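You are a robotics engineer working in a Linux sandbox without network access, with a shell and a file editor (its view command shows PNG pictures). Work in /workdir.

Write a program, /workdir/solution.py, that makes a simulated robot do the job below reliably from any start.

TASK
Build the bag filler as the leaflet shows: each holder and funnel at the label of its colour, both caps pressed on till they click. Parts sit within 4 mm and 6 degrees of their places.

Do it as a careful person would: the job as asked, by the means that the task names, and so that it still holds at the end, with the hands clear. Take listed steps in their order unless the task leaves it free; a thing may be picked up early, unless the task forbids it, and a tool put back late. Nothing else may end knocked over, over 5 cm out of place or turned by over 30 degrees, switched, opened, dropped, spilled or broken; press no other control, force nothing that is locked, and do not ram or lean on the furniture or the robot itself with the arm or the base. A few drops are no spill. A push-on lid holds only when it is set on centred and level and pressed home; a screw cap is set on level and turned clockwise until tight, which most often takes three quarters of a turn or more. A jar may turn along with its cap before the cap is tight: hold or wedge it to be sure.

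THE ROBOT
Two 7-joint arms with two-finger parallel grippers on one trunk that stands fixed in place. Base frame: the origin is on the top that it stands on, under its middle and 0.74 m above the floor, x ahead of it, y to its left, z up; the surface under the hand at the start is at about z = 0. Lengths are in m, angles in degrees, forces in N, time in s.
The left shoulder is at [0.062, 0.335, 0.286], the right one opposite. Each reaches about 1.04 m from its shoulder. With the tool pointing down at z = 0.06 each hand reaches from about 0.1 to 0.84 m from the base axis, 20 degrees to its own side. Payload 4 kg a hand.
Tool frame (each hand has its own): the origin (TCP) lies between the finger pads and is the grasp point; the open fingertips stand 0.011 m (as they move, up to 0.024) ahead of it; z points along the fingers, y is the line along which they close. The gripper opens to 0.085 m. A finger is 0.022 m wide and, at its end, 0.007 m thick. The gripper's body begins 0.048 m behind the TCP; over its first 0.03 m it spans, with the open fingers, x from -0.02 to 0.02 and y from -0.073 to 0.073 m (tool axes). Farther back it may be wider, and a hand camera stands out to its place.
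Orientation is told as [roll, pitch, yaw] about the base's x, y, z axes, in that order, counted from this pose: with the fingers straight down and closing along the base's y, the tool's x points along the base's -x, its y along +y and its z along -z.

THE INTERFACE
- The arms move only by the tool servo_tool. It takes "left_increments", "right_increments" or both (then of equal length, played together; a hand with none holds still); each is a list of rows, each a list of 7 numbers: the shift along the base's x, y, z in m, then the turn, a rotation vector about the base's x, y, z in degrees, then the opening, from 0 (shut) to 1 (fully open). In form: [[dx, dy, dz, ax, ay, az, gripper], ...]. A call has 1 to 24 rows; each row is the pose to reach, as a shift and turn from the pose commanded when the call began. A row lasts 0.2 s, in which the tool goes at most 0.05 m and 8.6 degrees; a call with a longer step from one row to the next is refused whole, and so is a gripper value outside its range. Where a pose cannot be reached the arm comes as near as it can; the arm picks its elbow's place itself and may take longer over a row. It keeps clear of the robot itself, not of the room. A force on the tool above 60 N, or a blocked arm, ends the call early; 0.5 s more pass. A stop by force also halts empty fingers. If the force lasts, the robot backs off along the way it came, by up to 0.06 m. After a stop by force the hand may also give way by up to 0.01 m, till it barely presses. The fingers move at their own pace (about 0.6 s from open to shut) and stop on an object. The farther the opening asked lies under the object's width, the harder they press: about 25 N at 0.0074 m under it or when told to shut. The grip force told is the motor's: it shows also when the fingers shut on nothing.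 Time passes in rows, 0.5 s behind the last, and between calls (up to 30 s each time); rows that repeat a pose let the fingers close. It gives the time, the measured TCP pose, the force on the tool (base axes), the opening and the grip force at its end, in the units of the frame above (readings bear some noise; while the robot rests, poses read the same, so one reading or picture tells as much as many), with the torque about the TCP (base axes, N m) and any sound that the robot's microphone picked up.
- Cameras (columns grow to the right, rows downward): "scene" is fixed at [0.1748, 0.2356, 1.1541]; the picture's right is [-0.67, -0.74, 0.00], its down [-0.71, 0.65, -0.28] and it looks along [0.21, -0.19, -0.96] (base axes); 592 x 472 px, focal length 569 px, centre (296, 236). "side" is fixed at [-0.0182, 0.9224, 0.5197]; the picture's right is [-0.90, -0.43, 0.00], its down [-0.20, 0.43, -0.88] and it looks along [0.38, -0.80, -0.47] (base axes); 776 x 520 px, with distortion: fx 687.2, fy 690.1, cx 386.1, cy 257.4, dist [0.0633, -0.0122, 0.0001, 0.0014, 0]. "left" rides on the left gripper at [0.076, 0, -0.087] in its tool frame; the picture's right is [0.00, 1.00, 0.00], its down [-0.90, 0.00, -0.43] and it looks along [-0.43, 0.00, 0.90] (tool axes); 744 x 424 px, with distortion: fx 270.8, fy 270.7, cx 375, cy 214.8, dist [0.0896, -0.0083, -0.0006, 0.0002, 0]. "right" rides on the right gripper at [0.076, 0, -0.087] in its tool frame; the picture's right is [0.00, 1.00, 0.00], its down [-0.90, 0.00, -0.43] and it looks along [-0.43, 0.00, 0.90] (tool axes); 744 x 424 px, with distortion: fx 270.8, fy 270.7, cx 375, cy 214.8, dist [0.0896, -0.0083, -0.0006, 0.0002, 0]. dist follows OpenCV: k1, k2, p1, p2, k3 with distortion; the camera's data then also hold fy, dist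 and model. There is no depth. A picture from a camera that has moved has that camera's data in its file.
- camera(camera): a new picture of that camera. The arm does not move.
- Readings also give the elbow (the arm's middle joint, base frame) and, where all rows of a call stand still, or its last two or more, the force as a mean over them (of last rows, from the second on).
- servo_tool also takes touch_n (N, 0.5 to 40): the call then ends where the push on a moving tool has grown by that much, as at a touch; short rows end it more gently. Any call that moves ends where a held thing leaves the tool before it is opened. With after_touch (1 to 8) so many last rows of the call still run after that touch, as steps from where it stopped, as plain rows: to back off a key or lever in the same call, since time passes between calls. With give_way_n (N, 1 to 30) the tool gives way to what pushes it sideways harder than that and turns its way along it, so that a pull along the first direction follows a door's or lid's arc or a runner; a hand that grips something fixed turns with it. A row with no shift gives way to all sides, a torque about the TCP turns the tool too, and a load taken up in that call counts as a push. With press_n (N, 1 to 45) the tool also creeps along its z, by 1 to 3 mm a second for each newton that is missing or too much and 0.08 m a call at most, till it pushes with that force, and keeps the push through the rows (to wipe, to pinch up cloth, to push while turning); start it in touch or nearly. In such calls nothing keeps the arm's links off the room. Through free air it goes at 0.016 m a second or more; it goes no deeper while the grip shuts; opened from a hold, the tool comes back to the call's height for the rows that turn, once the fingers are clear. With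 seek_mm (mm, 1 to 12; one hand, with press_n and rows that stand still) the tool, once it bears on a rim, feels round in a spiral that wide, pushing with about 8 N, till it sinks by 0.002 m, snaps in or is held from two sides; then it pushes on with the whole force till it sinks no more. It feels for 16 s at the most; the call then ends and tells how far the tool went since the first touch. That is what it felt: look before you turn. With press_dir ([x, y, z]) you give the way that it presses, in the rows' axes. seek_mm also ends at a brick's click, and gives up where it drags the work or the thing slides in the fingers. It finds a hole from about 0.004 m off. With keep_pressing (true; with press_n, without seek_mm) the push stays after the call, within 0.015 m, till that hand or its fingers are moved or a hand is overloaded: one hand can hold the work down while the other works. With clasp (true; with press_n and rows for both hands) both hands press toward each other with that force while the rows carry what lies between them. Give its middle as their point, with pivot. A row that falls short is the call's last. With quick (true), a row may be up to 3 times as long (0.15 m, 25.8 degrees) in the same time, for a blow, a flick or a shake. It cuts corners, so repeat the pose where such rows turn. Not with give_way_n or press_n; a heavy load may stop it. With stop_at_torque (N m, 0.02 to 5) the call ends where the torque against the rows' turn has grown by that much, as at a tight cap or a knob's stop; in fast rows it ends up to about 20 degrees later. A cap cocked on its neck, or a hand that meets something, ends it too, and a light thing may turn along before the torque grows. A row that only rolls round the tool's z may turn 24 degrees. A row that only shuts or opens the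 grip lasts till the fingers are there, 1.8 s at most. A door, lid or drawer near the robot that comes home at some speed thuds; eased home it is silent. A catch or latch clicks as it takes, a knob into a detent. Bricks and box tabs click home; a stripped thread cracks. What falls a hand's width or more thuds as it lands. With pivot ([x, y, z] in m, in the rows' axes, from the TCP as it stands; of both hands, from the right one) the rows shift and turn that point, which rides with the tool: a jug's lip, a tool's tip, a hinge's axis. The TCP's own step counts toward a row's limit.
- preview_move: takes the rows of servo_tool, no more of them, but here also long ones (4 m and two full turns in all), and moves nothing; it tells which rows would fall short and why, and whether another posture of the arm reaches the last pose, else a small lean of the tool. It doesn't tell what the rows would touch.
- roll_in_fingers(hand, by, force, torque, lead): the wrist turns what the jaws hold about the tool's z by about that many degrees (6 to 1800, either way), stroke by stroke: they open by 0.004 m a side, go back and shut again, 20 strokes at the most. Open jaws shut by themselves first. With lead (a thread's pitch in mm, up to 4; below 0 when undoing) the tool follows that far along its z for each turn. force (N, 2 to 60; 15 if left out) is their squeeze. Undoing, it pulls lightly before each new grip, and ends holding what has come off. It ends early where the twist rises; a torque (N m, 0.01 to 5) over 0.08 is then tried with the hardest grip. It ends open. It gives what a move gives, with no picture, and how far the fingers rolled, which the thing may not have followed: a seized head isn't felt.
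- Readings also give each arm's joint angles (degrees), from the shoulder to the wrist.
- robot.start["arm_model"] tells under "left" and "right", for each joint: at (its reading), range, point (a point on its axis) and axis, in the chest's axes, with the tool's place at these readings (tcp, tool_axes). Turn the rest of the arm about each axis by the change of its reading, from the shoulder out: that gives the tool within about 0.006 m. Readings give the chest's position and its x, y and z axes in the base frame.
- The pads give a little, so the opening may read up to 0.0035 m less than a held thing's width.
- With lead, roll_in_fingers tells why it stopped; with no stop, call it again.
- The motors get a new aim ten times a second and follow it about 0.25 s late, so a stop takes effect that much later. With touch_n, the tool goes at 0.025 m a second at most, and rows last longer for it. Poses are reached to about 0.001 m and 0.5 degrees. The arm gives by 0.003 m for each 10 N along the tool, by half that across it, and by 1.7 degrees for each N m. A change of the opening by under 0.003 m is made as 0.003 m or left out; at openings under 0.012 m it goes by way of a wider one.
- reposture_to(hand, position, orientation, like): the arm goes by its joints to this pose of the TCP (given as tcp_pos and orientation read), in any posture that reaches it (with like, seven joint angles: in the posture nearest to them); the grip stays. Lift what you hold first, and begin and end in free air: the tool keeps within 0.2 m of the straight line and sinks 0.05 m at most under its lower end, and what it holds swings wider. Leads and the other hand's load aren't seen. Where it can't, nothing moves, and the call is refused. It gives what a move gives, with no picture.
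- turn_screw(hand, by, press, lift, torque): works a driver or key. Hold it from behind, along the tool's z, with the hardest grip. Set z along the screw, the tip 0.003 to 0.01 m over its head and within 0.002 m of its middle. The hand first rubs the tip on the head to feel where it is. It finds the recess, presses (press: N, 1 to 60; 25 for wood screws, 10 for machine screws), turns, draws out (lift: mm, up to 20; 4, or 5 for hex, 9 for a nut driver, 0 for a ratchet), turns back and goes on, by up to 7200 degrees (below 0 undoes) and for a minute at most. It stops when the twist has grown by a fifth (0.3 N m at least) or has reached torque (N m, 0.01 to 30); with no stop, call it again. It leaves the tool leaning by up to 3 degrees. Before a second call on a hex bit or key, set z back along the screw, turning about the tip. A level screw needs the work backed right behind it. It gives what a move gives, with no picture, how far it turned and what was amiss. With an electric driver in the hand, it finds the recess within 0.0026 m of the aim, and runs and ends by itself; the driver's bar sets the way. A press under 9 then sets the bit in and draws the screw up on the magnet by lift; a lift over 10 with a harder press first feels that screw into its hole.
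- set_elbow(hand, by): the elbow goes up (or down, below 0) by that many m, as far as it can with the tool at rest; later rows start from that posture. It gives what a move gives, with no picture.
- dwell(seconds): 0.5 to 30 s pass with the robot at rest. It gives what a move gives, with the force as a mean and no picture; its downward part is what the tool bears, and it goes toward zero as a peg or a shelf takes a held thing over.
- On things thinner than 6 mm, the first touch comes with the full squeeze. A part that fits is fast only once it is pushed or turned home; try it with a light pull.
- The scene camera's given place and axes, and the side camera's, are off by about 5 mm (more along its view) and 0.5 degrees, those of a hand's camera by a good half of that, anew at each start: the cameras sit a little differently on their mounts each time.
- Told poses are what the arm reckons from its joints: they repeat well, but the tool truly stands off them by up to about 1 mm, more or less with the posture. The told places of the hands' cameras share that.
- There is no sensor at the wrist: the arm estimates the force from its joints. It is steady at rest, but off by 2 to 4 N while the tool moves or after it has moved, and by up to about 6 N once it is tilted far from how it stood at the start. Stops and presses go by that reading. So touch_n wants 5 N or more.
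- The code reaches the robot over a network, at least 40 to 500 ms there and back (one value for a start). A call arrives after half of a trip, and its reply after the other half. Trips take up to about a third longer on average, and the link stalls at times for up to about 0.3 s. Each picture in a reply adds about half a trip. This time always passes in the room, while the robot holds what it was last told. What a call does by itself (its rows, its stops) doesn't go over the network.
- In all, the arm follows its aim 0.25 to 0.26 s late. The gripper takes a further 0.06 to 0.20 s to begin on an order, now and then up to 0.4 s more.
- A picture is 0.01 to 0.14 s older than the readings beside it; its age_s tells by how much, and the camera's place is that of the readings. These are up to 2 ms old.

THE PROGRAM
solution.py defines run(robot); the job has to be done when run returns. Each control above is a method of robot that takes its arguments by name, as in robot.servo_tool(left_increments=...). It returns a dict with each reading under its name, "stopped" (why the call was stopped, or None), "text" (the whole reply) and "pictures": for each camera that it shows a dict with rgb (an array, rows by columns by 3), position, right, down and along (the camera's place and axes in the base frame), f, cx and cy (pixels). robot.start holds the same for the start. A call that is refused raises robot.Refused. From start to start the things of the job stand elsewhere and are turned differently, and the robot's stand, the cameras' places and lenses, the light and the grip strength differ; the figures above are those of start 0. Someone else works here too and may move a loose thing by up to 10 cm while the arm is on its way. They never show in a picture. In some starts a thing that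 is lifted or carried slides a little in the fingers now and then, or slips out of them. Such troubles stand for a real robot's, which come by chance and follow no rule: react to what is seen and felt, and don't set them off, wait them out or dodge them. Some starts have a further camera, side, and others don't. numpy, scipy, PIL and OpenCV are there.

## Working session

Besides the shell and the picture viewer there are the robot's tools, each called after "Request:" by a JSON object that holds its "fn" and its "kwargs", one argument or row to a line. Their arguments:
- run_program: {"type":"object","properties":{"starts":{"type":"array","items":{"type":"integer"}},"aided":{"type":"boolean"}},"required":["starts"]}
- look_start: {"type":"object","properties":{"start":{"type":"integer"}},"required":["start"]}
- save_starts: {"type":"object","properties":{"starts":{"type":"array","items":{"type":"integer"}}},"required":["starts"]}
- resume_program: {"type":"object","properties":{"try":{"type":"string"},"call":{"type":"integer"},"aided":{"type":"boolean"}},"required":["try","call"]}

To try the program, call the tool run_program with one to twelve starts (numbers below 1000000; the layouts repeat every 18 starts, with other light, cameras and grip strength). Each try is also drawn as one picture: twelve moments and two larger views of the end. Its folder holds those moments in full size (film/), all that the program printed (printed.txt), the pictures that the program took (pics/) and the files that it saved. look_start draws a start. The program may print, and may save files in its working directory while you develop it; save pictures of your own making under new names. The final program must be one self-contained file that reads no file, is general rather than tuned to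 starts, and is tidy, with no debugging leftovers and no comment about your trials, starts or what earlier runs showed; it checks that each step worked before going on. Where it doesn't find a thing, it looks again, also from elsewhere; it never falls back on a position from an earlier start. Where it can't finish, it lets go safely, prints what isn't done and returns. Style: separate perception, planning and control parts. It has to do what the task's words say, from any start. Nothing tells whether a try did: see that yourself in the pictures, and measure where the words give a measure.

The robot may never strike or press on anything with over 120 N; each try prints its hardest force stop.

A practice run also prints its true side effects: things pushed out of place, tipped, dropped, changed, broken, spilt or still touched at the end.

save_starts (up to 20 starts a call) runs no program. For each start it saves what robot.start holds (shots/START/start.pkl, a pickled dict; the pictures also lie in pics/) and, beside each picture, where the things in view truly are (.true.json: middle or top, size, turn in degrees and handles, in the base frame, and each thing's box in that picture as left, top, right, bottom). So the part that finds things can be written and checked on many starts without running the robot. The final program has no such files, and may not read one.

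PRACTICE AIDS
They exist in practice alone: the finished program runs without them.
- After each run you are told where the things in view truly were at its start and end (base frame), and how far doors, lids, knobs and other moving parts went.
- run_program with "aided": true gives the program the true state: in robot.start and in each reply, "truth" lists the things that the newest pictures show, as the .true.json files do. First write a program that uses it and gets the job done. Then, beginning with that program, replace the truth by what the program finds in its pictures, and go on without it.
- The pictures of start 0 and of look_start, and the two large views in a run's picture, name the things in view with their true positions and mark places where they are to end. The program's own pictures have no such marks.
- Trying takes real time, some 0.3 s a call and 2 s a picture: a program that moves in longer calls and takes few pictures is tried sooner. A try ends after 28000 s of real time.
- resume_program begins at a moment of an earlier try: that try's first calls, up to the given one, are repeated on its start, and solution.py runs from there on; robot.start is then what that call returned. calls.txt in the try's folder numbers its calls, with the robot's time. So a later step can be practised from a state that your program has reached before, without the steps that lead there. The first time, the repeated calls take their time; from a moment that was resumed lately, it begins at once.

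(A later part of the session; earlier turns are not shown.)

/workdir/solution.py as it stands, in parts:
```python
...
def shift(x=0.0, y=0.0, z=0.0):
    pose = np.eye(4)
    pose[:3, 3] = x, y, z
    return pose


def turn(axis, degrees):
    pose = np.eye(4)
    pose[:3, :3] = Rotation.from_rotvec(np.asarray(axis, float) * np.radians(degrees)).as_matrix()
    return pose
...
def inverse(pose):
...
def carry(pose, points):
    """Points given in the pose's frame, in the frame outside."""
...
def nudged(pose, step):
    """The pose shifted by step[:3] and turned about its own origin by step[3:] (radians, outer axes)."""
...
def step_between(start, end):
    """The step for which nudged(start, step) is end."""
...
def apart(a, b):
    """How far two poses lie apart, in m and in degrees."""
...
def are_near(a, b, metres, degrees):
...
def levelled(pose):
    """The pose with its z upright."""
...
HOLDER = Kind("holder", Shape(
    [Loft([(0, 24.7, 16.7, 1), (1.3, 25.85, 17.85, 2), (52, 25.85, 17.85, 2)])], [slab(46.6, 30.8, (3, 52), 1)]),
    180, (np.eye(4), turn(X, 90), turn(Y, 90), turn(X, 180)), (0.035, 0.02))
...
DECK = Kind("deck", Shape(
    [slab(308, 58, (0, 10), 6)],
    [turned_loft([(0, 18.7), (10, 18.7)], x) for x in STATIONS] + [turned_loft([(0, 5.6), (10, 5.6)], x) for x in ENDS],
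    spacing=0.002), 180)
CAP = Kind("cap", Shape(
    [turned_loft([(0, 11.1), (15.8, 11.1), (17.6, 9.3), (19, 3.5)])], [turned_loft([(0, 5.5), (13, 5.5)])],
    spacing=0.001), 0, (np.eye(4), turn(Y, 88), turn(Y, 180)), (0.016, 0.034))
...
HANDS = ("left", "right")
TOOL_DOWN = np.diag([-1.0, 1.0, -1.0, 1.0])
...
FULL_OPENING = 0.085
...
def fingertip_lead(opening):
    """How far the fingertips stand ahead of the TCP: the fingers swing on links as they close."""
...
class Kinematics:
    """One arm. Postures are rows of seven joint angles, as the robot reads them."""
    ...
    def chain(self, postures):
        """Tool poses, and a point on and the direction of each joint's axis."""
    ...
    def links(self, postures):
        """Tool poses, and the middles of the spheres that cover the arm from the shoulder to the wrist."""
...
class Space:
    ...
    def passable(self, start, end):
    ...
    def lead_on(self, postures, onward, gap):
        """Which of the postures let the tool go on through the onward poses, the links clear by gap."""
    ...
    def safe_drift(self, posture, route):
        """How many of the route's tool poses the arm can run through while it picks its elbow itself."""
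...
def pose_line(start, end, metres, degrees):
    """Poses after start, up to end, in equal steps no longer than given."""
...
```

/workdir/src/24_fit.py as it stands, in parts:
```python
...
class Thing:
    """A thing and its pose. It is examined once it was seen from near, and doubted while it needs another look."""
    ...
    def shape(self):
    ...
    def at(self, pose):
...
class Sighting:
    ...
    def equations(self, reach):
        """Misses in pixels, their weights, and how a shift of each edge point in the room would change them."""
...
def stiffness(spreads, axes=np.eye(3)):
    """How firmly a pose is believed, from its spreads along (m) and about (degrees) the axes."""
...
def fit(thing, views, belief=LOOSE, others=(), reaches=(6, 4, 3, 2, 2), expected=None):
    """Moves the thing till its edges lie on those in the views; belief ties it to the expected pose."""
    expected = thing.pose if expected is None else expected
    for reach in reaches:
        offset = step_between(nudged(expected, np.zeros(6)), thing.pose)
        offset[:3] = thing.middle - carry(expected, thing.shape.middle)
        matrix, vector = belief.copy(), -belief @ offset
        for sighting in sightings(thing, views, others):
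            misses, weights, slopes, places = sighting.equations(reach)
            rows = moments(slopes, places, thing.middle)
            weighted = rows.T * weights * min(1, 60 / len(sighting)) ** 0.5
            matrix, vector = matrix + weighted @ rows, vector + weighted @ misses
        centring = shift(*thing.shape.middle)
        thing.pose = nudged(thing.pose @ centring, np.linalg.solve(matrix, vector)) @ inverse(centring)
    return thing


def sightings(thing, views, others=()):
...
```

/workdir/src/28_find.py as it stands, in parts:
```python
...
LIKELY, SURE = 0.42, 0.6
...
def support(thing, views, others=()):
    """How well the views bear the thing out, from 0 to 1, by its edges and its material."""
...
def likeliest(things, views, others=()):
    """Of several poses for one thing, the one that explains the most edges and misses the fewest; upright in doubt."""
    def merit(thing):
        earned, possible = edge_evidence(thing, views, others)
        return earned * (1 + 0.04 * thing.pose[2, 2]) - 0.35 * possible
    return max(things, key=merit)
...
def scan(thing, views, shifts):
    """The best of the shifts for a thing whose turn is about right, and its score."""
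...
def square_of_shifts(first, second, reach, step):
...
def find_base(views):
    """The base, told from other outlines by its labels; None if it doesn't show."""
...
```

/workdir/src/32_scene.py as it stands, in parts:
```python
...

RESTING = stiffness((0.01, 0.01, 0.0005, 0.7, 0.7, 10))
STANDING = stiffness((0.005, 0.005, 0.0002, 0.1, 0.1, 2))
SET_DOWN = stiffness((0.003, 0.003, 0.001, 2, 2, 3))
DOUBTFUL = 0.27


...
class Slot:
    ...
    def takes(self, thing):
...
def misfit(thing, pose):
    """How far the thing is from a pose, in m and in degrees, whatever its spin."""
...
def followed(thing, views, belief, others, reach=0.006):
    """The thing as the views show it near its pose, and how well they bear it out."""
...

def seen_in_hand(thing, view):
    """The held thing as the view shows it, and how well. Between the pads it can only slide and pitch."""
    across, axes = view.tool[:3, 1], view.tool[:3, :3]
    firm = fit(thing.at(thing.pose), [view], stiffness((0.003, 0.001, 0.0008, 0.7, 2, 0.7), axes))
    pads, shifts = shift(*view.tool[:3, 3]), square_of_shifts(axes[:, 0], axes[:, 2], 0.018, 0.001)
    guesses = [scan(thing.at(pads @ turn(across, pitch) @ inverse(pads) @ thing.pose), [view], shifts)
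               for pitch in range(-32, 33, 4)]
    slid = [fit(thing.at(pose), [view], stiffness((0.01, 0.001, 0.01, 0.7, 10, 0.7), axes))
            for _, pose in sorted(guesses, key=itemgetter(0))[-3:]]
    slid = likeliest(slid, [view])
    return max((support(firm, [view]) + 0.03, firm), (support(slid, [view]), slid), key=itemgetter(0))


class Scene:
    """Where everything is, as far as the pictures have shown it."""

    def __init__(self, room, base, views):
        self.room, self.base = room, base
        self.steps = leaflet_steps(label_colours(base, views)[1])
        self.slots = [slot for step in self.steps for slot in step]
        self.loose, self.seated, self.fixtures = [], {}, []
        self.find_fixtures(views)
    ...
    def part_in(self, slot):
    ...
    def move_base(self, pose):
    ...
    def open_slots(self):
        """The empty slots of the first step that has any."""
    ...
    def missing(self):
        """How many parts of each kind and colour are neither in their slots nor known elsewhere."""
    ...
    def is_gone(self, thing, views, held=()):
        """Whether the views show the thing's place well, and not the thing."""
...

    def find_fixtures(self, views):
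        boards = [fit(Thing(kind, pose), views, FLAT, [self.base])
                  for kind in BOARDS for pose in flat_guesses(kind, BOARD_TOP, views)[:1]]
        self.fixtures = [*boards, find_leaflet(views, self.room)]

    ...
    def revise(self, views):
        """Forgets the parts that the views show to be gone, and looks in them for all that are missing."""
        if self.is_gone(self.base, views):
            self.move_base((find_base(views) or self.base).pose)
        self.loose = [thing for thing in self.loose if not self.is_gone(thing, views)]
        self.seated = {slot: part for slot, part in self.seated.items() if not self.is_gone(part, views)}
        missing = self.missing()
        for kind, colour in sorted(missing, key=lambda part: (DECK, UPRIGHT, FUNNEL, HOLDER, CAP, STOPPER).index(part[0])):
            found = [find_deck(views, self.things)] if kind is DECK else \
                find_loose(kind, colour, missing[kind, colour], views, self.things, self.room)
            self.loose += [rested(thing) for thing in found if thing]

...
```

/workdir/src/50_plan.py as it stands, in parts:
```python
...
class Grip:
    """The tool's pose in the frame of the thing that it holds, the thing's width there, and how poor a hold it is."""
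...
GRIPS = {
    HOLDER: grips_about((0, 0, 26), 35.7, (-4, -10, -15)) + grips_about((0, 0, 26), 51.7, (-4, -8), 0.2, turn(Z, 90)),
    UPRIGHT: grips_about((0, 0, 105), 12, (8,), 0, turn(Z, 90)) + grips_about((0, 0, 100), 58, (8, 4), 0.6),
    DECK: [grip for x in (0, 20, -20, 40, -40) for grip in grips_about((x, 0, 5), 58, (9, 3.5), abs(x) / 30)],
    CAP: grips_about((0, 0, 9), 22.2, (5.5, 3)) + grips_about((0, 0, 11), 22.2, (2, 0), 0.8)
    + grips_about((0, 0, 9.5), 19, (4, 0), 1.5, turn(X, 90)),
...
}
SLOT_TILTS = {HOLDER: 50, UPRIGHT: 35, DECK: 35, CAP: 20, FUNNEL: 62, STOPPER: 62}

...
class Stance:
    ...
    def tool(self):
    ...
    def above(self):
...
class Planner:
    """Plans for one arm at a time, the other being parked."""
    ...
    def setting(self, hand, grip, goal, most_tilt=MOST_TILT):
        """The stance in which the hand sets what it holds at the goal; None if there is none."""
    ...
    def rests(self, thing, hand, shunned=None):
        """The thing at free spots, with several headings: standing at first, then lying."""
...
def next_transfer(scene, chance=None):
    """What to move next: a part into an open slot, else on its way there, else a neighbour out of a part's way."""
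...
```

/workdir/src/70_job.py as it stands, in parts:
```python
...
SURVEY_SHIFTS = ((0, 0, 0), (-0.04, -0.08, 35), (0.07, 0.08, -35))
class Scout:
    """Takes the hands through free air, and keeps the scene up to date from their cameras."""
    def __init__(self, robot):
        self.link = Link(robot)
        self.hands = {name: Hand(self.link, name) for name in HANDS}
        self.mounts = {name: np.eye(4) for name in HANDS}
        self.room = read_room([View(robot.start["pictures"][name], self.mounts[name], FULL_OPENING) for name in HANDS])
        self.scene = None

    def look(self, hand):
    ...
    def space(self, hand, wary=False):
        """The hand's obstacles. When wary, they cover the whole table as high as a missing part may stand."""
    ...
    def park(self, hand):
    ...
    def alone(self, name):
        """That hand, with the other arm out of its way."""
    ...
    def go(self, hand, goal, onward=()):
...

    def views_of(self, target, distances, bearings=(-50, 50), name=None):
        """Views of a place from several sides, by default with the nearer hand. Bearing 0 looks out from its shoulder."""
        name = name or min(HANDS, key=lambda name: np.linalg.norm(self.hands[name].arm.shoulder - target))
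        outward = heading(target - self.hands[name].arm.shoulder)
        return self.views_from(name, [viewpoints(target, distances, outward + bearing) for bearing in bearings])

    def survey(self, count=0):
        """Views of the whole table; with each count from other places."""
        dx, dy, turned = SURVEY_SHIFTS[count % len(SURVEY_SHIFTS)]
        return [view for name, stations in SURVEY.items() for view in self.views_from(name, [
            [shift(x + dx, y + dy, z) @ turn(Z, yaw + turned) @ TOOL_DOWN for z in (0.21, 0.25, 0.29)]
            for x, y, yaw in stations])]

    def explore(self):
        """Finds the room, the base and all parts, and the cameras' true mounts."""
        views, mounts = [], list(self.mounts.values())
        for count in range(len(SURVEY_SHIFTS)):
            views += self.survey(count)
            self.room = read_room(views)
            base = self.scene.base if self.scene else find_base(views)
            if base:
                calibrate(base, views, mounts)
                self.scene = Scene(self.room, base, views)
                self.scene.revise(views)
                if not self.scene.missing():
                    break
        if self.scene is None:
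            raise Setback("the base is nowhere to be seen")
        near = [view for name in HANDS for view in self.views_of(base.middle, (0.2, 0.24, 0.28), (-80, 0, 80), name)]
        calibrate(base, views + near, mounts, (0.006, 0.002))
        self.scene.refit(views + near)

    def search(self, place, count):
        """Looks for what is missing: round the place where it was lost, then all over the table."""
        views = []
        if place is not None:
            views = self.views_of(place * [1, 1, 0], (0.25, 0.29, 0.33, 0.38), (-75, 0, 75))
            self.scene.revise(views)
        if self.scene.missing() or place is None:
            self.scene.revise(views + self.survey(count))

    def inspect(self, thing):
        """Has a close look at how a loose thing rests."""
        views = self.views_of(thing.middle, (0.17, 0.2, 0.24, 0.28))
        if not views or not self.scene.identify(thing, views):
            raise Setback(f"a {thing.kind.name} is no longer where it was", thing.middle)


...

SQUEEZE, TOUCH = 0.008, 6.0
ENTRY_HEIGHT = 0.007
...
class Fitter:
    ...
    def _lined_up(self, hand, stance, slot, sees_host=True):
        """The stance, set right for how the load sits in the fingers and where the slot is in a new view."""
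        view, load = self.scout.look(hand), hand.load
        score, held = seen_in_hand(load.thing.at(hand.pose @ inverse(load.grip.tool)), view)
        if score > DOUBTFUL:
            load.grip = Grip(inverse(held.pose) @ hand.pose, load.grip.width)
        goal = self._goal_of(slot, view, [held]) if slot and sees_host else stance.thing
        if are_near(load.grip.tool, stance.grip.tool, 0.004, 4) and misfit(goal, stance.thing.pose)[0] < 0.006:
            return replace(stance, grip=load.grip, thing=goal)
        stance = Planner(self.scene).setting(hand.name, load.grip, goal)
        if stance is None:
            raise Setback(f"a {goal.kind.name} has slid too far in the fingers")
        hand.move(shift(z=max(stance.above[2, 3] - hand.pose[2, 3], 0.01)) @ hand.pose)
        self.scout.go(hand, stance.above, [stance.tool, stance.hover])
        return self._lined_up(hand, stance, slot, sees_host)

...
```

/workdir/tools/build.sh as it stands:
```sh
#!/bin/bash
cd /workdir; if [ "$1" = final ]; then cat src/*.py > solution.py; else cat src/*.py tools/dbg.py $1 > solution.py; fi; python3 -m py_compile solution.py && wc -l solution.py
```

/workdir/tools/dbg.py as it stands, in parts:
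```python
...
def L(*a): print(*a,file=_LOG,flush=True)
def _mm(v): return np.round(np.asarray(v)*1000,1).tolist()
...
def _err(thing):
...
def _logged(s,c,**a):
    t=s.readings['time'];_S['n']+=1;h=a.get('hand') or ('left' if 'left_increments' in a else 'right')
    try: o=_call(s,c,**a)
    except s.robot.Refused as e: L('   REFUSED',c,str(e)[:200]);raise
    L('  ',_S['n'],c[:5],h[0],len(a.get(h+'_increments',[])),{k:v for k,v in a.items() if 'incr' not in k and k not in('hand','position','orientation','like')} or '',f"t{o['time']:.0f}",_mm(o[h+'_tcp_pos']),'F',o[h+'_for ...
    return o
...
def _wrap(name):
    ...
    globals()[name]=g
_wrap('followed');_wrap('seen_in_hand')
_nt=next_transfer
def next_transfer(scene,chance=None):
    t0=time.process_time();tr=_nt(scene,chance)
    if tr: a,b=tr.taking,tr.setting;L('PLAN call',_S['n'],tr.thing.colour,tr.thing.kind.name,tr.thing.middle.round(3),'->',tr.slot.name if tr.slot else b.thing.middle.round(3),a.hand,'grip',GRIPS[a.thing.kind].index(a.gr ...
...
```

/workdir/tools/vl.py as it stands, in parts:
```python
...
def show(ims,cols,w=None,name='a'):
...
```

```bash
cd /workdir && cat > src/60_hand.py <<'E'


# ======================================================================================================
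# Control: one hand
# ======================================================================================================

class Setback(Exception):
    """A step did not work out; the job looks again, at the place if one is given, and goes on from what it sees."""

    def __init__(self, reason, place=None):
        super().__init__(reason)
        self.place = place


@dataclass
class Load:
    """What a hand holds, how it holds it, and the stance in which it took it."""
    thing: Thing
    grip: Grip
    origin: Stance


class Link:
    """The robot, and its newest readings."""

    def __init__(self, robot):
        self.robot, self.readings = robot, robot.start

    def call(self, control, **arguments):
        self.readings = getattr(self.robot, control)(**arguments)
        return self.readings


class Hand:
    """One arm with its gripper. The aim is the pose that the robot was last told, from which it counts its rows."""

    ROW_METRES, ROW_DEGREES, MOST_ROWS = 0.036, 6.5, 23
    GIVE = np.array([0.00015, 0.00015, 0.0003])

    def __init__(self, link, name):
        self.link, self.name, self.arm = link, name, Kinematics(name)
        self.aim, self.asked_opening = self.pose, FULL_OPENING
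        self.load, self.snapped = None, False

    def read(self, what):
        return self.link.readings[f"{self.name}_{what}"]

    @property
    def pose(self):
        pose = shift(*self.read("tcp_pos"))
        pose[:3, :3] = Rotation.from_euler("xyz", self.read("orientation"), degrees=True).as_matrix()
        return pose @ TOOL_DOWN

    @property
    def posture(self):
        return np.array(self.read("joint angles"))

    @property
    def opening(self):
        return self.read("grip_width")

    def is_at(self, goal, metres=0.004, degrees=2.0):
        return are_near(self.pose, goal, metres, degrees)

    def _call(self, control, goal, **arguments):
        """Makes a call that ends at the goal unless it is stopped; gives the reason of a stop, or ''."""
        reply = self.link.call(control, **arguments)
        stopped = reply["stopped"] or ""
        reached = not stopped and self.is_at(goal, 0.002, 1.0)
        self.aim = nudged(goal, 0.2 * step_between(goal, self.pose)) if reached else self.pose
        self.snapped |= any(sound in str(reply.get("heard")) for sound in ("snap", "click"))
        if self.load and self.opening < self.load.grip.width - 0.0055:
            name, self.load = self.load.thing.kind.name, None
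            raise Setback(f"the {name} has slipped out of the {self.name} hand", self.pose[:3, 3])
        return stopped

    def servo(self, poses, **options):
        """Takes the tool through the poses, one row each."""
        grip = float(np.clip(self.asked_opening / FULL_OPENING, 0, 1))
        steps = [step_between(self.aim, pose) for pose in poses]
        rows = [[*step[:3].tolist(), *np.degrees(step[3:]).tolist(), grip] for step in steps]
        return self._call("servo_tool", poses[-1], **{f"{self.name}_increments": rows}, **options)

    def glide(self, poses, **options):
        """Takes the tool through any number of poses, and brings it to rest."""
        for first in range(0, len(poses), self.MOST_ROWS):
            piece = list(poses[first:first + self.MOST_ROWS])
            stopped = self.servo(piece + piece[-1:], **options)
            if stopped:
                return stopped
        return ""

    def feel(self, goal, row, newtons):
        """Takes the tool straight towards the goal till it meets that much force; whether it did."""
        return bool(self.glide(pose_line(self.aim, goal, row, 2.0), touch_n=newtons))

    def move(self, goal):
        """Takes the tool straight to the goal, through free air."""
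        for _ in range(3):
            start = self.aim
            self._mind(self.glide(pose_line(start, goal, 0.02, 4.0)), start)
            if self.is_at(goal, 0.002, 1.0):
                return
        raise Setback(f"the {self.name} hand doesn't get where it should")

    def _mind(self, stopped, came_from):
        """Backs off from whatever has stopped the arm in free air."""
        if stopped and "left the tool" not in stopped:
            place = self.pose[:3, 3]
            self.glide(pose_line(self.aim, came_from, 0.01, 2.0)[:3])
            raise Setback(f"the {self.name} arm has met something", place)

    def press(self, newtons, **options):
        """Pushes down with that force, then eases off where the tool has got to."""
        self.servo([self.aim] * 10, press_n=newtons, press_dir=[0, 0, -1], **options)
        pose = self.pose
        self.aim = pose @ shift(*-self.GIVE * (self.read("force") @ pose[:3, :3]))
        self.glide(pose_line(self.aim, pose, 0.003, 2.0))

    def set_opening(self, opening):
        self.asked_opening = opening
        self.servo([self.aim] * 2)

    def reposture(self, posture):
        """Takes the arm to the posture by its joints; whether the robot would."""
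        start, goal = self.aim, self.arm.tool(posture)
        angles = Rotation.from_matrix((goal @ TOOL_DOWN)[:3, :3]).as_euler("xyz", degrees=True)
        try:
            self._mind(self._call("reposture_to", goal, hand=self.name, position=goal[:3, 3].tolist(),
                                  orientation=angles.tolist(), like=posture.tolist()), start)
        except self.link.robot.Refused:
            return False
        return True

    def _rows_along(self, route):
        """The tool poses of a route, thinned out to what the arm covers in one row each."""
        poses = [pose for a, b in itertools.pairwise([self.aim, *self.arm.chain(route)[0]])
                 for pose in pose_line(a, b, self.ROW_METRES / 2, self.ROW_DEGREES / 2)]
        rows = [self.aim]
        for pose, following in itertools.pairwise(poses):
            if not are_near(rows[-1], following, self.ROW_METRES, self.ROW_DEGREES):
                rows.append(pose)
        return rows[1:] + poses[-1:]

    def _run(self, space, route, arrived):
        """Runs a route, putting the elbow back on it where it has drifted, till it ends or the arm falls short."""
        done = 0
        while done < len(route):
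            count = space.safe_drift(self.posture, route[done:])
            if count:
                done += count
                rows = [self.aim, *self._rows_along(route[done - count:done])]
                stopped = self.glide(rows[1:])
                self._mind(stopped, rows[max(np.argmin([apart(row, self.pose)[0] for row in rows]) - 2, 0)])
                if stopped:
                    return
            else:
                ahead = range(min(done + 10, len(route)), done, -1)
                done = next((end for end in ahead if space.passable(self.posture, route[end - 1])), done + 1)
            drifted = np.abs(self.posture - route[done - 1]).max() > 6 and not (done == len(route) and arrived())
            if (drifted or not count) and not self.reposture(route[done - 1]):
                return

    def travel(self, space, goal, onward=()):
        """Goes to a pose (or a posture) through free air, ending so that the onward poses can be reached."""
        def arrived():
            if np.ndim(goal) == 1:
                return np.abs(self.arm.links(self.posture)[1] - self.arm.links(goal)[1]).max() < 0.04
            return self.is_at(goal) and space.lead_on(self.posture, onward, space.LEAST_LINK_GAP)[0]

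        for attempt in range(4):
            if arrived():
                return True
            route = space.route(self.posture, goal, onward, seed=attempt)
            if route is not None:
                self._run(space, route, arrived)
            elif attempt:
                return False
        return arrived()
E
python3 - <<'E'
p='/workdir/src/70_job.py';s=open(p).read()
a=s.index("    def search(self");b=s.index("    def inspect(self")
s=s[:a]+'''    def search(self, place=None):
        """Looks round the place, if there is one, and then all over the table while something is missing."""
        views = []
        if place is not None:
            views = self.views_of(place * [1, 1, 0], (0.25, 0.29, 0.33, 0.38), (-75, 0, 75))
            self.scene.revise(views)
        for _ in range(2):
            if self.scene.missing() or self.scene.base.doubted:
                views += self.survey()
                self.scene.revise(views)

'''+s[b:]
s=s.replace('''    def survey(self, count=0):
        """Views of the whole table; with each count from other places."""
        dx, dy, turned = SURVEY_SHIFTS[count % len(SURVEY_SHIFTS)]
''','''    def survey(self):
        """Views of the whole table, each time from other places."""
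        dx, dy, turned = next(self.survey_shifts)
''').replace('''        for count in range(len(SURVEY_SHIFTS)):
            views += self.survey(count)''','''        for _ in SURVEY_SHIFTS:
            views += self.survey()''').replace("        self.scene = None\n","        self.scene, self.survey_shifts = None, itertools.cycle(SURVEY_SHIFTS)\n")
s=s.replace('raise Setback(f"a {thing.kind.name} is no longer where it was", thing.middle)','raise Setback(f"the {thing.kind.name} is no longer where it was", thing.middle)')
s=s[:s.index("SQUEEZE, TOUCH")]+'''SQUEEZE, TOUCH, ENTRY_HEIGHT = 0.008, 6.0, 0.006
SEATED_WITHIN = 0.003, 4.0


class Fitter:
    """Carries out transfers, and checks each part of them."""

    def __init__(self, scout):
        self.scout, self.scene = scout, scout.scene

    def carry_out(self, transfer):
        hand = self.scout.alone(transfer.taking.hand)
        self.take(hand, transfer.taking)
        self.put(hand, transfer.setting, transfer.slot)

    def take(self, hand, stance):
        thing = stance.thing
        self.scout.go(hand, stance.hover, [stance.tool, stance.above])
        hand.set_opening(stance.opening)
        view = self.scout.look(hand)
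        self._expect(thing, self.scene.still_has(thing, view, 0.006), "is not as it was seen before")
        self._mind_neighbours(thing, view)
        hand.move(stance.hover)
        try:
            self._grasp(hand, stance)
        except Setback:
            self._let_go(hand, stance)
            raise
        hand.move(stance.above)

    def _grasp(self, hand, stance):
        thing, width = stance.thing, stance.grip.width
        hand.feel(stance.tool, 0.005, TOUCH)
        self._expect(thing, hand.is_at(stance.tool, 0.003), "can't be reached with the fingers")
        self._expect(thing, self.scene.still_has(thing, self.scout.look(hand), 0.003), "isn't between the fingers")
        hand.set_opening(max(width - SQUEEZE, 0))
        self._expect(thing, -0.0045 < hand.opening - width < 0.003, "has not been gripped properly")
        x, _, z = carry(inverse(stance.tool), hand.pose[:3, 3])
        self._expect(thing, not hand.feel(shift(z=0.012) @ hand.aim, 0.004, 2 * TOUCH) or hand.opening < width - 0.0055,
                     "doesn't come free")
        self.scene.loose.remove(thing)
        hand.load = Load(thing, Grip(stance.grip.tool @ shift(x, 0, z), width), stance)

    @staticmethod
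    def _expect(thing, condition, otherwise):
        if not condition:
            thing.doubted = True
            raise Setback(f"the {thing.kind.name} {otherwise}")

    def _mind_neighbours(self, thing, view, held=()):
        """Makes sure that the loose things round about are still where they were."""
        for other in self.scene.loose:
            if other is not thing and np.linalg.norm(other.middle - thing.middle) < 0.2:
                self._expect(other, not self.scene.is_gone(other, [view], held), "near by seems to have been moved")

    def _let_go(self, hand, stance):
        hand.load = None
        hand.set_opening(stance.opening)
        clear = hand.aim @ shift(z=-stance.back)
        if hand.feel(hand.aim @ shift(z=-0.02), 0.005, 2 * TOUCH):
            hand.set_opening(min(stance.opening + 0.008, FULL_OPENING))
        hand.move(clear)

    def _lined_up(self, hand, stance, slot):
        """The stance, set right for how the load sits in the fingers and, given a slot, for where that is."""
        view, load = self.scout.look(hand), hand.load
        grip, held = self.scene.grip_of(load, hand.pose, view)
        goal = self.scene.locate(slot, view, held) if slot else stance.thing
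        if goal is None:
            raise Setback(f"the place for the {slot.name} is not where it was", stance.thing.middle)
        if are_near(grip.tool, stance.grip.tool, 0.004, 4) and misfit(goal, stance.thing.pose)[0] < 0.006:
            return replace(stance, grip=grip, thing=goal)
        fresh = Planner(self.scene).setting(hand.name, grip, goal)
        if fresh is None:
            raise Setback(f"the {goal.kind.name} has slid too far in the fingers")
        hand.move(shift(z=max(fresh.above[2, 3] - hand.aim[2, 3], 0.005)) @ hand.aim)
        self.scout.go(hand, fresh.above, [fresh.tool, fresh.hover])
        return self._lined_up(hand, fresh, slot)

    def put(self, hand, stance, slot=None):
        thing, sighted = hand.load.thing, slot
        if slot and slot.kind is DECK:
            if not any(hand.travel(self.scout.space(hand), stance.above @ shift(y=aside)) for aside in (0.07, -0.07)):
                raise Setback("the base can't be seen past the deck")
            stance, sighted = self._lined_up(hand, stance, slot), None
        self.scout.go(hand, stance.above, [stance.tool, stance.hover])
        stance = self._lined_up(hand, stance, sighted)
        if slot:
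            stance = self._insert(hand, stance, slot, sighted)
        else:
            self._lower(hand, stance, 0)
        self._let_go(hand, stance)
        thing.pose, thing.examined = stance.thing.pose, False
        self.scene.loose.append(thing)
        if slot:
            self.confirm(hand, thing, slot)
        else:
            thing.doubted = not self.scene.still_has(thing, self.scout.look(hand), 0.006)

    @staticmethod
    def _lower(hand, stance, depth):
        """Lowers the load till it rests on something; how far above its seat that is."""
        hand.move(shift(z=depth + ENTRY_HEIGHT) @ stance.tool)
        hand.feel(shift(z=-0.004) @ stance.tool, 0.002, TOUCH)
        return hand.pose[2, 3] - stance.tool[2, 3]

    def _insert(self, hand, stance, slot, sighted):
        """Lowers the load into the slot; where it lands on the rim, the hand feels round for the way in."""
        slack = 0.005 if slot.kind is CAP else 0.0028
        hand.snapped = False
        for spiral in (3, 5, 5):
            hand.move(shift(z=slot.depth + ENTRY_HEIGHT) @ stance.tool)
            stance = self._lined_up(hand, stance, sighted)
            if self._lower(hand, stance, slot.depth) > slack:
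                hand.press(9, seek_mm=spiral)
            if hand.pose[2, 3] - stance.tool[2, 3] < slack:
                for newtons in (20, 27) if slot.kind is CAP else ():
                    if not hand.snapped:
                        hand.press(newtons)
                return stance
            hand.feel(shift(z=stance.tool[2, 3] + slot.depth + ENTRY_HEIGHT - hand.aim[2, 3]) @ hand.aim, 0.004, 2 * TOUCH)
        raise Setback(f"the {slot.name} would not go in")

    def confirm(self, hand, thing, slot):
        """Sees that the thing sits in the slot; a cap counts once it has clicked."""
        sits = self.scene.sits_in(thing, slot, self.scout.look(hand))
        if slot.kind is CAP:
            sits = hand.snapped or sits and self.press_home(hand, thing)
        self._expect(thing, sits, "doesn't sit right in its place")
        self.scene.seat(thing, slot)

    def press_home(self, hand, cap):
        """Presses on a cap with the shut fingertips; whether it clicked or won't go any farther."""
        stance = Planner(self.scene, [cap]).setting(hand.name, FINGERTIPS_ON_CAP, cap, 10)
        if stance is None:
            return False
        self.scout.go(hand, stance.hover, [stance.tool])
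        hand.set_opening(0)
        hand.snapped = False
        hand.feel(shift(z=-0.004) @ stance.tool, 0.003, TOUCH)
        hand.press(38)
        home = hand.snapped or abs(hand.pose[2, 3] - stance.tool[2, 3]) < 0.0015
        hand.move(stance.hover)
        return home

    def unload(self, hand):
        """Sets what the hand holds back where it was taken, or else at a free spot, or else straight down."""
        load, planner = hand.load, Planner(self.scene)
        hand.feel(shift(z=0.03) @ hand.aim, 0.005, 2 * TOUCH)
        places = itertools.chain([load.thing.at(load.origin.thing.pose)], planner.rests(load.thing, hand.name))
        stance = next(filter(None, (planner.setting(hand.name, load.grip, place) for place in places)), None)
        if stance:
            self.put(hand, stance)
        else:
            hand.feel(shift(z=-hand.aim[2, 3]) @ hand.aim, 0.005, TOUCH)
            self._let_go(hand, load.origin)


# ======================================================================================================
# Control: the job
# ======================================================================================================

MOST_TRIES_A_PART = 10


class Job:
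    """Fills the slots step by step, and after a setback goes on from what the cameras then show."""

    def __init__(self, robot):
        self.scout = Scout(robot)

    def advance(self, chance):
        scene, fitter = self.scout.scene, Fitter(self.scout)
        for thing in list(scene.loose):
            odd = thing.pose[2, 2] < 0.995 and not thing.examined and any(slot.takes(thing) for slot in scene.open_slots())
            if odd or thing.doubted:
                self.scout.inspect(thing)
        for thing, slot in itertools.product(scene.loose, scene.open_slots()):
            if slot.takes(thing) and scene.is_in(thing, slot):
                hand = self.scout.alone(self.scout.nearer_hand(thing.middle))
                if slot.kind is not CAP or fitter.press_home(hand, thing):
                    return scene.seat(thing, slot)
        transfer = next_transfer(scene, chance)
        if transfer is None:
            raise Setback(f"no way was found to bring the {scene.open_slots()[0].name} to its place")
        fitter.carry_out(transfer)

    def recover(self, setback):
        for hand in self.scout.hands.values():
            if hand.load:
                Fitter(self.scout).unload(hand)
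        self.scout.search(setback.place)

    def build(self):
        self.scout.explore()
        scene, setback, tries, most_seated = self.scout.scene, None, 0, 0
        while scene.open_slots() and tries < MOST_TRIES_A_PART:
            try:
                if setback:
                    self.recover(setback)
                self.advance(np.random.default_rng(tries) if tries > 2 else None)
                setback = None
            except Setback as error:
                print(f"Setback: {error}.")
                setback = error
            tries = 0 if len(scene.seated) > most_seated else tries + 1
            most_seated = max(most_seated, len(scene.seated))

    def finish(self):
        for hand in self.scout.hands.values():
            self.scout.park(hand)
        scene = self.scout.scene
        undone = [slot.name for slot in scene.slots if slot not in scene.seated] if scene else ["all parts"]
        print(f"Not in place: {', '.join(undone)}." if undone else "The bag filler is built.")


def run(robot):
    job = Job(robot)
    try:
        job.build()
    except Setback as setback:
        print(f"Giving up: {setback}.")
    job.finish()
'''
s=s.replace("SEATED_WITHIN = 0.003, 4.0\n","")
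s=s.replace('''        name = name or min(HANDS, key=lambda name: np.linalg.norm(self.hands[name].arm.shoulder - target))
''','''        name = name or self.nearer_hand(target)
''').replace('''    def views_of(self''','''    def nearer_hand(self, place):
        return min(HANDS, key=lambda name: np.linalg.norm(self.hands[name].arm.shoulder - place))

    def views_of(self''')
s=s.replace('''        grip, held = self.scene.grip_of(load, hand.pose, view)
''','''        held = seen_in_hand(load.thing.at(hand.pose @ inverse(load.grip.tool)), view)
        grip = load.grip = Grip(inverse(held.pose) @ hand.pose, load.grip.width)
''')
open(p,'w').write(s)

p='/workdir/src/50_plan.py';s=open(p).read()
s=s.replace("SLOT_TILTS = {","FINGERTIPS_ON_CAP = Grip(shift(z=CAP.shape.high[2] + fingertip_lead(0)) @ TOOL_DOWN, 0.0)\nSLOT_TILTS = {")
s=s.replace("22.2, (5.5, 3)","22.6, (5, 3)").replace("22.2, (2, 0)","22.6, (2, 0)").replace("35.7, (-4","36, (-4").replace("51.7, (-4","52, (-4")
open(p,'w').write(s)

p='/workdir/src/24_fit.py';s=open(p).read()
s=s.replace('''        for sighting in sightings(thing, views, others):
            misses, weights, slopes, places = sighting.equations(reach)''','''        if not thing.kind.period:
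            matrix[3:, 3:] += 1e7 * np.outer(thing.pose[:3, 2], thing.pose[:3, 2])
        for sighting in sightings(thing, views, others):
            misses, weights, slopes, places = sighting.equations(reach)''')
open(p,'w').write(s)

p='/workdir/src/28_find.py';s=open(p).read()
s=s.replace("earned * (1 + 0.04 * thing.pose[2, 2])","earned * np.interp(thing.pose[2, 2], (-1, 0, 1), (0.88, 1, 1.04))")
open(p,'w').write(s)

p='/workdir/src/32_scene.py';s=open(p).read()
s=s.replace("RESTING = stiffness((0.01, 0.01, 0.0005, 0.7, 0.7, 10))","RESTING = stiffness((0.01, 0.01, 0.0002, 0.3, 0.3, 10))")
s=s.replace("DOUBTFUL = 0.27","DOUBTFUL = 0.27\nSEATED_WITHIN = 0.003, 4.0")
a=s.index("def seen_in_hand");b=s.index("class Scene")
s=s[:a]+'''def seen_in_hand(thing, view):
    """The held thing as the view shows it. Between the pads it can slide and pitch, but mostly it stays put."""
    across, axes = view.tool[:3, 1], view.tool[:3, :3]
    firm = fit(thing.at(thing.pose), [view], stiffness((0.001, 0.001, 0.0001, 0.1, 0.4, 0.1), axes), reaches=(3, 2, 2))
    pads, shifts = shift(*view.tool[:3, 3]), square_of_shifts(axes[:, 0], axes[:, 2], 0.018, 0.001)
    guesses = [scan(thing.at(pads @ turn(across, pitch) @ inverse(pads) @ thing.pose), [view], shifts)
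               for pitch in range(-32, 33, 4)]
    guesses = [thing.pose] + [pose for _, pose in sorted(guesses, key=itemgetter(0))[-3:]]
    slid = likeliest([fit(thing.at(pose), [view], stiffness((0.005, 0.001, 0.003, 0.4, 4, 0.4), axes))
                      for pose in guesses], [view])
    return slid if support(slid, [view]) > max(support(firm, [view]) + 0.07, LIKELY) else firm


'''+s[b:]
s=s.replace('''    def find_fixtures''','''    def still_has(self, thing, view, reach):
        """Whether the view shows the loose thing that near its pose, and the same way up. It then takes the new pose."""
        others = self.others(thing)
        score, seen = followed(thing, [view], RESTING, others)
        centring = shift(*thing.shape.middle)
        rivals = [fit(seen.at(seen.pose @ centring @ turn(Y, degrees) @ inverse(centring)), [view], RESTING, others)
                  for degrees in (90, 180, 270) if thing.kind is HOLDER and not thing.examined]
        if score < LIKELY or misfit(seen, thing.pose)[0] > reach or likeliest([seen, *rivals], [view], others) is not seen:
            return False
        thing.pose, thing.examined = seen.pose, True
        return True

    def locate(self, slot, view, held):
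        """The slot's part in its place, going by the view of what takes it; None if that doesn't show."""
        host = self.seated.get(slot.host, self.base)
        score, seen = followed(host, [view], STANDING, [*self.others(host), held])
        if score < LIKELY:
            return None
        if host is self.base:
            self.move_base(seen.pose)
            return self.part_in(slot)
        host.pose = seen.pose
        return Thing(slot.kind, levelled(host.pose @ inverse(slot.host.pose) @ slot.pose), slot.colour)

    def is_in(self, thing, slot):
        return bool(np.all(np.less(misfit(thing, self.part_in(slot).pose), SEATED_WITHIN)))

    def sits_in(self, thing, slot, view):
        """Whether the view shows the thing, which was just set there, in the slot."""
        score, seen = followed(thing, [view], SET_DOWN, self.others(thing))
        thing.pose = seen.pose
        return score > LIKELY and self.is_in(thing, slot)

    def seat(self, thing, slot):
        self.loose.remove(thing)
        self.seated[slot] = self.part_in(slot)

    def find_fixtures''')
s=s.replace('''        if self.is_gone(self.base, views):
            self.move_base((find_base(views) or self.base).pose)
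''','''        if self.base.doubted or self.is_gone(self.base, views):
            base = find_base(views)
            self.base.doubted = base is None
            self.move_base((base or self.base).pose)
''')
open(p,'w').write(s)

p='/workdir/tools/dbg.py';s=open(p).read()
s=s.replace("_wrap('followed');_wrap('seen_in_hand')",'''_wrap('followed')
_sih=seen_in_hand
def seen_in_hand(thing,view):
    seen=_sih(thing,view);L('      inhand',thing.kind.name,round(float(support(seen,[view])),2),'moved',_mm(seen.middle-thing.middle),round(apart(seen.pose,thing.pose)[1],1),_err(seen));return seen''')
s=s.replace("and 'mean' not in k and 'stopped' not in k}","and 'mean' not in k and 'stopped' not in k and 'so far' not in k}").replace("(o['stopped'] or '')[:60]","(o['stopped'] or '').split(': ',1)[-1].replace('the force on the tool changed by as much as was asked','TOUCH').split('; the comm')[0][:150]")
open(p,'w').write(s)
E
tools/build.sh; python3 -m pyflakes solution.py 2>/dev/null | head
```

```text
2315 solution.py
```

```bash
cd /workdir; ls; wc -l src/*.py tools/*; cat tools/build.sh; ls runs
```

```text
__pycache__
pics
runs
shots
solution.py
src
start0
tools
view
   139 src/00_head.py
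   105 src/10_shapes.py
    62 src/12_things.py
   154 src/20_view.py
   140 src/24_fit.py
   300 src/28_find.py
    38 src/30_room.py
   202 src/32_scene.py
   319 src/40_kin.py
   279 src/50_plan.py
   179 src/60_hand.py
   346 src/70_job.py
    72 tools/ba.py
     2 tools/build.sh
    52 tools/dbg.py
    20 tools/exp_land.py
    14 tools/exp_press.py
    29 tools/exp_show.py
    24 tools/exp_survey.py
    53 tools/explib.py
    57 tools/explib2.py
    47 tools/explib3.py
    17 tools/k0.py
     6 tools/lib.py
    23 tools/mock.py
    15 tools/mont.py
    19 tools/ortho.py
    14 tools/ov.py
    34 tools/pl.py
    17 tools/prof.py
    19 tools/room.py
    17 tools/room2.py
     7 tools/seelog.py
     8 tools/t2.py
     6 tools/t_b.py
    16 tools/t_cal.py
    18 tools/t_find.py
    30 tools/t_find2.py
    25 tools/t_kin.py
    23 tools/t_plan.py
    11 tools/vl.py
  2958 total
#!/bin/bash
cd /workdir; if [ "$1" = final ]; then cat src/*.py > solution.py; else cat src/*.py tools/dbg.py $1 > solution.py; fi; python3 -m py_compile solution.py && wc -l solution.py
002_start0
003_start10
004_start0
005_start0
006_start0
007_start0
008_start0
009_start0
009_start10
009_start12
009_start2
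009_start5
009_start7
010_start1
010_start11
010_start13
010_start14
010_start15
010_start16
010_start17
010_start3
010_start4
010_start6
010_start8
010_start9
011_start1
012_start1
013_start1
```

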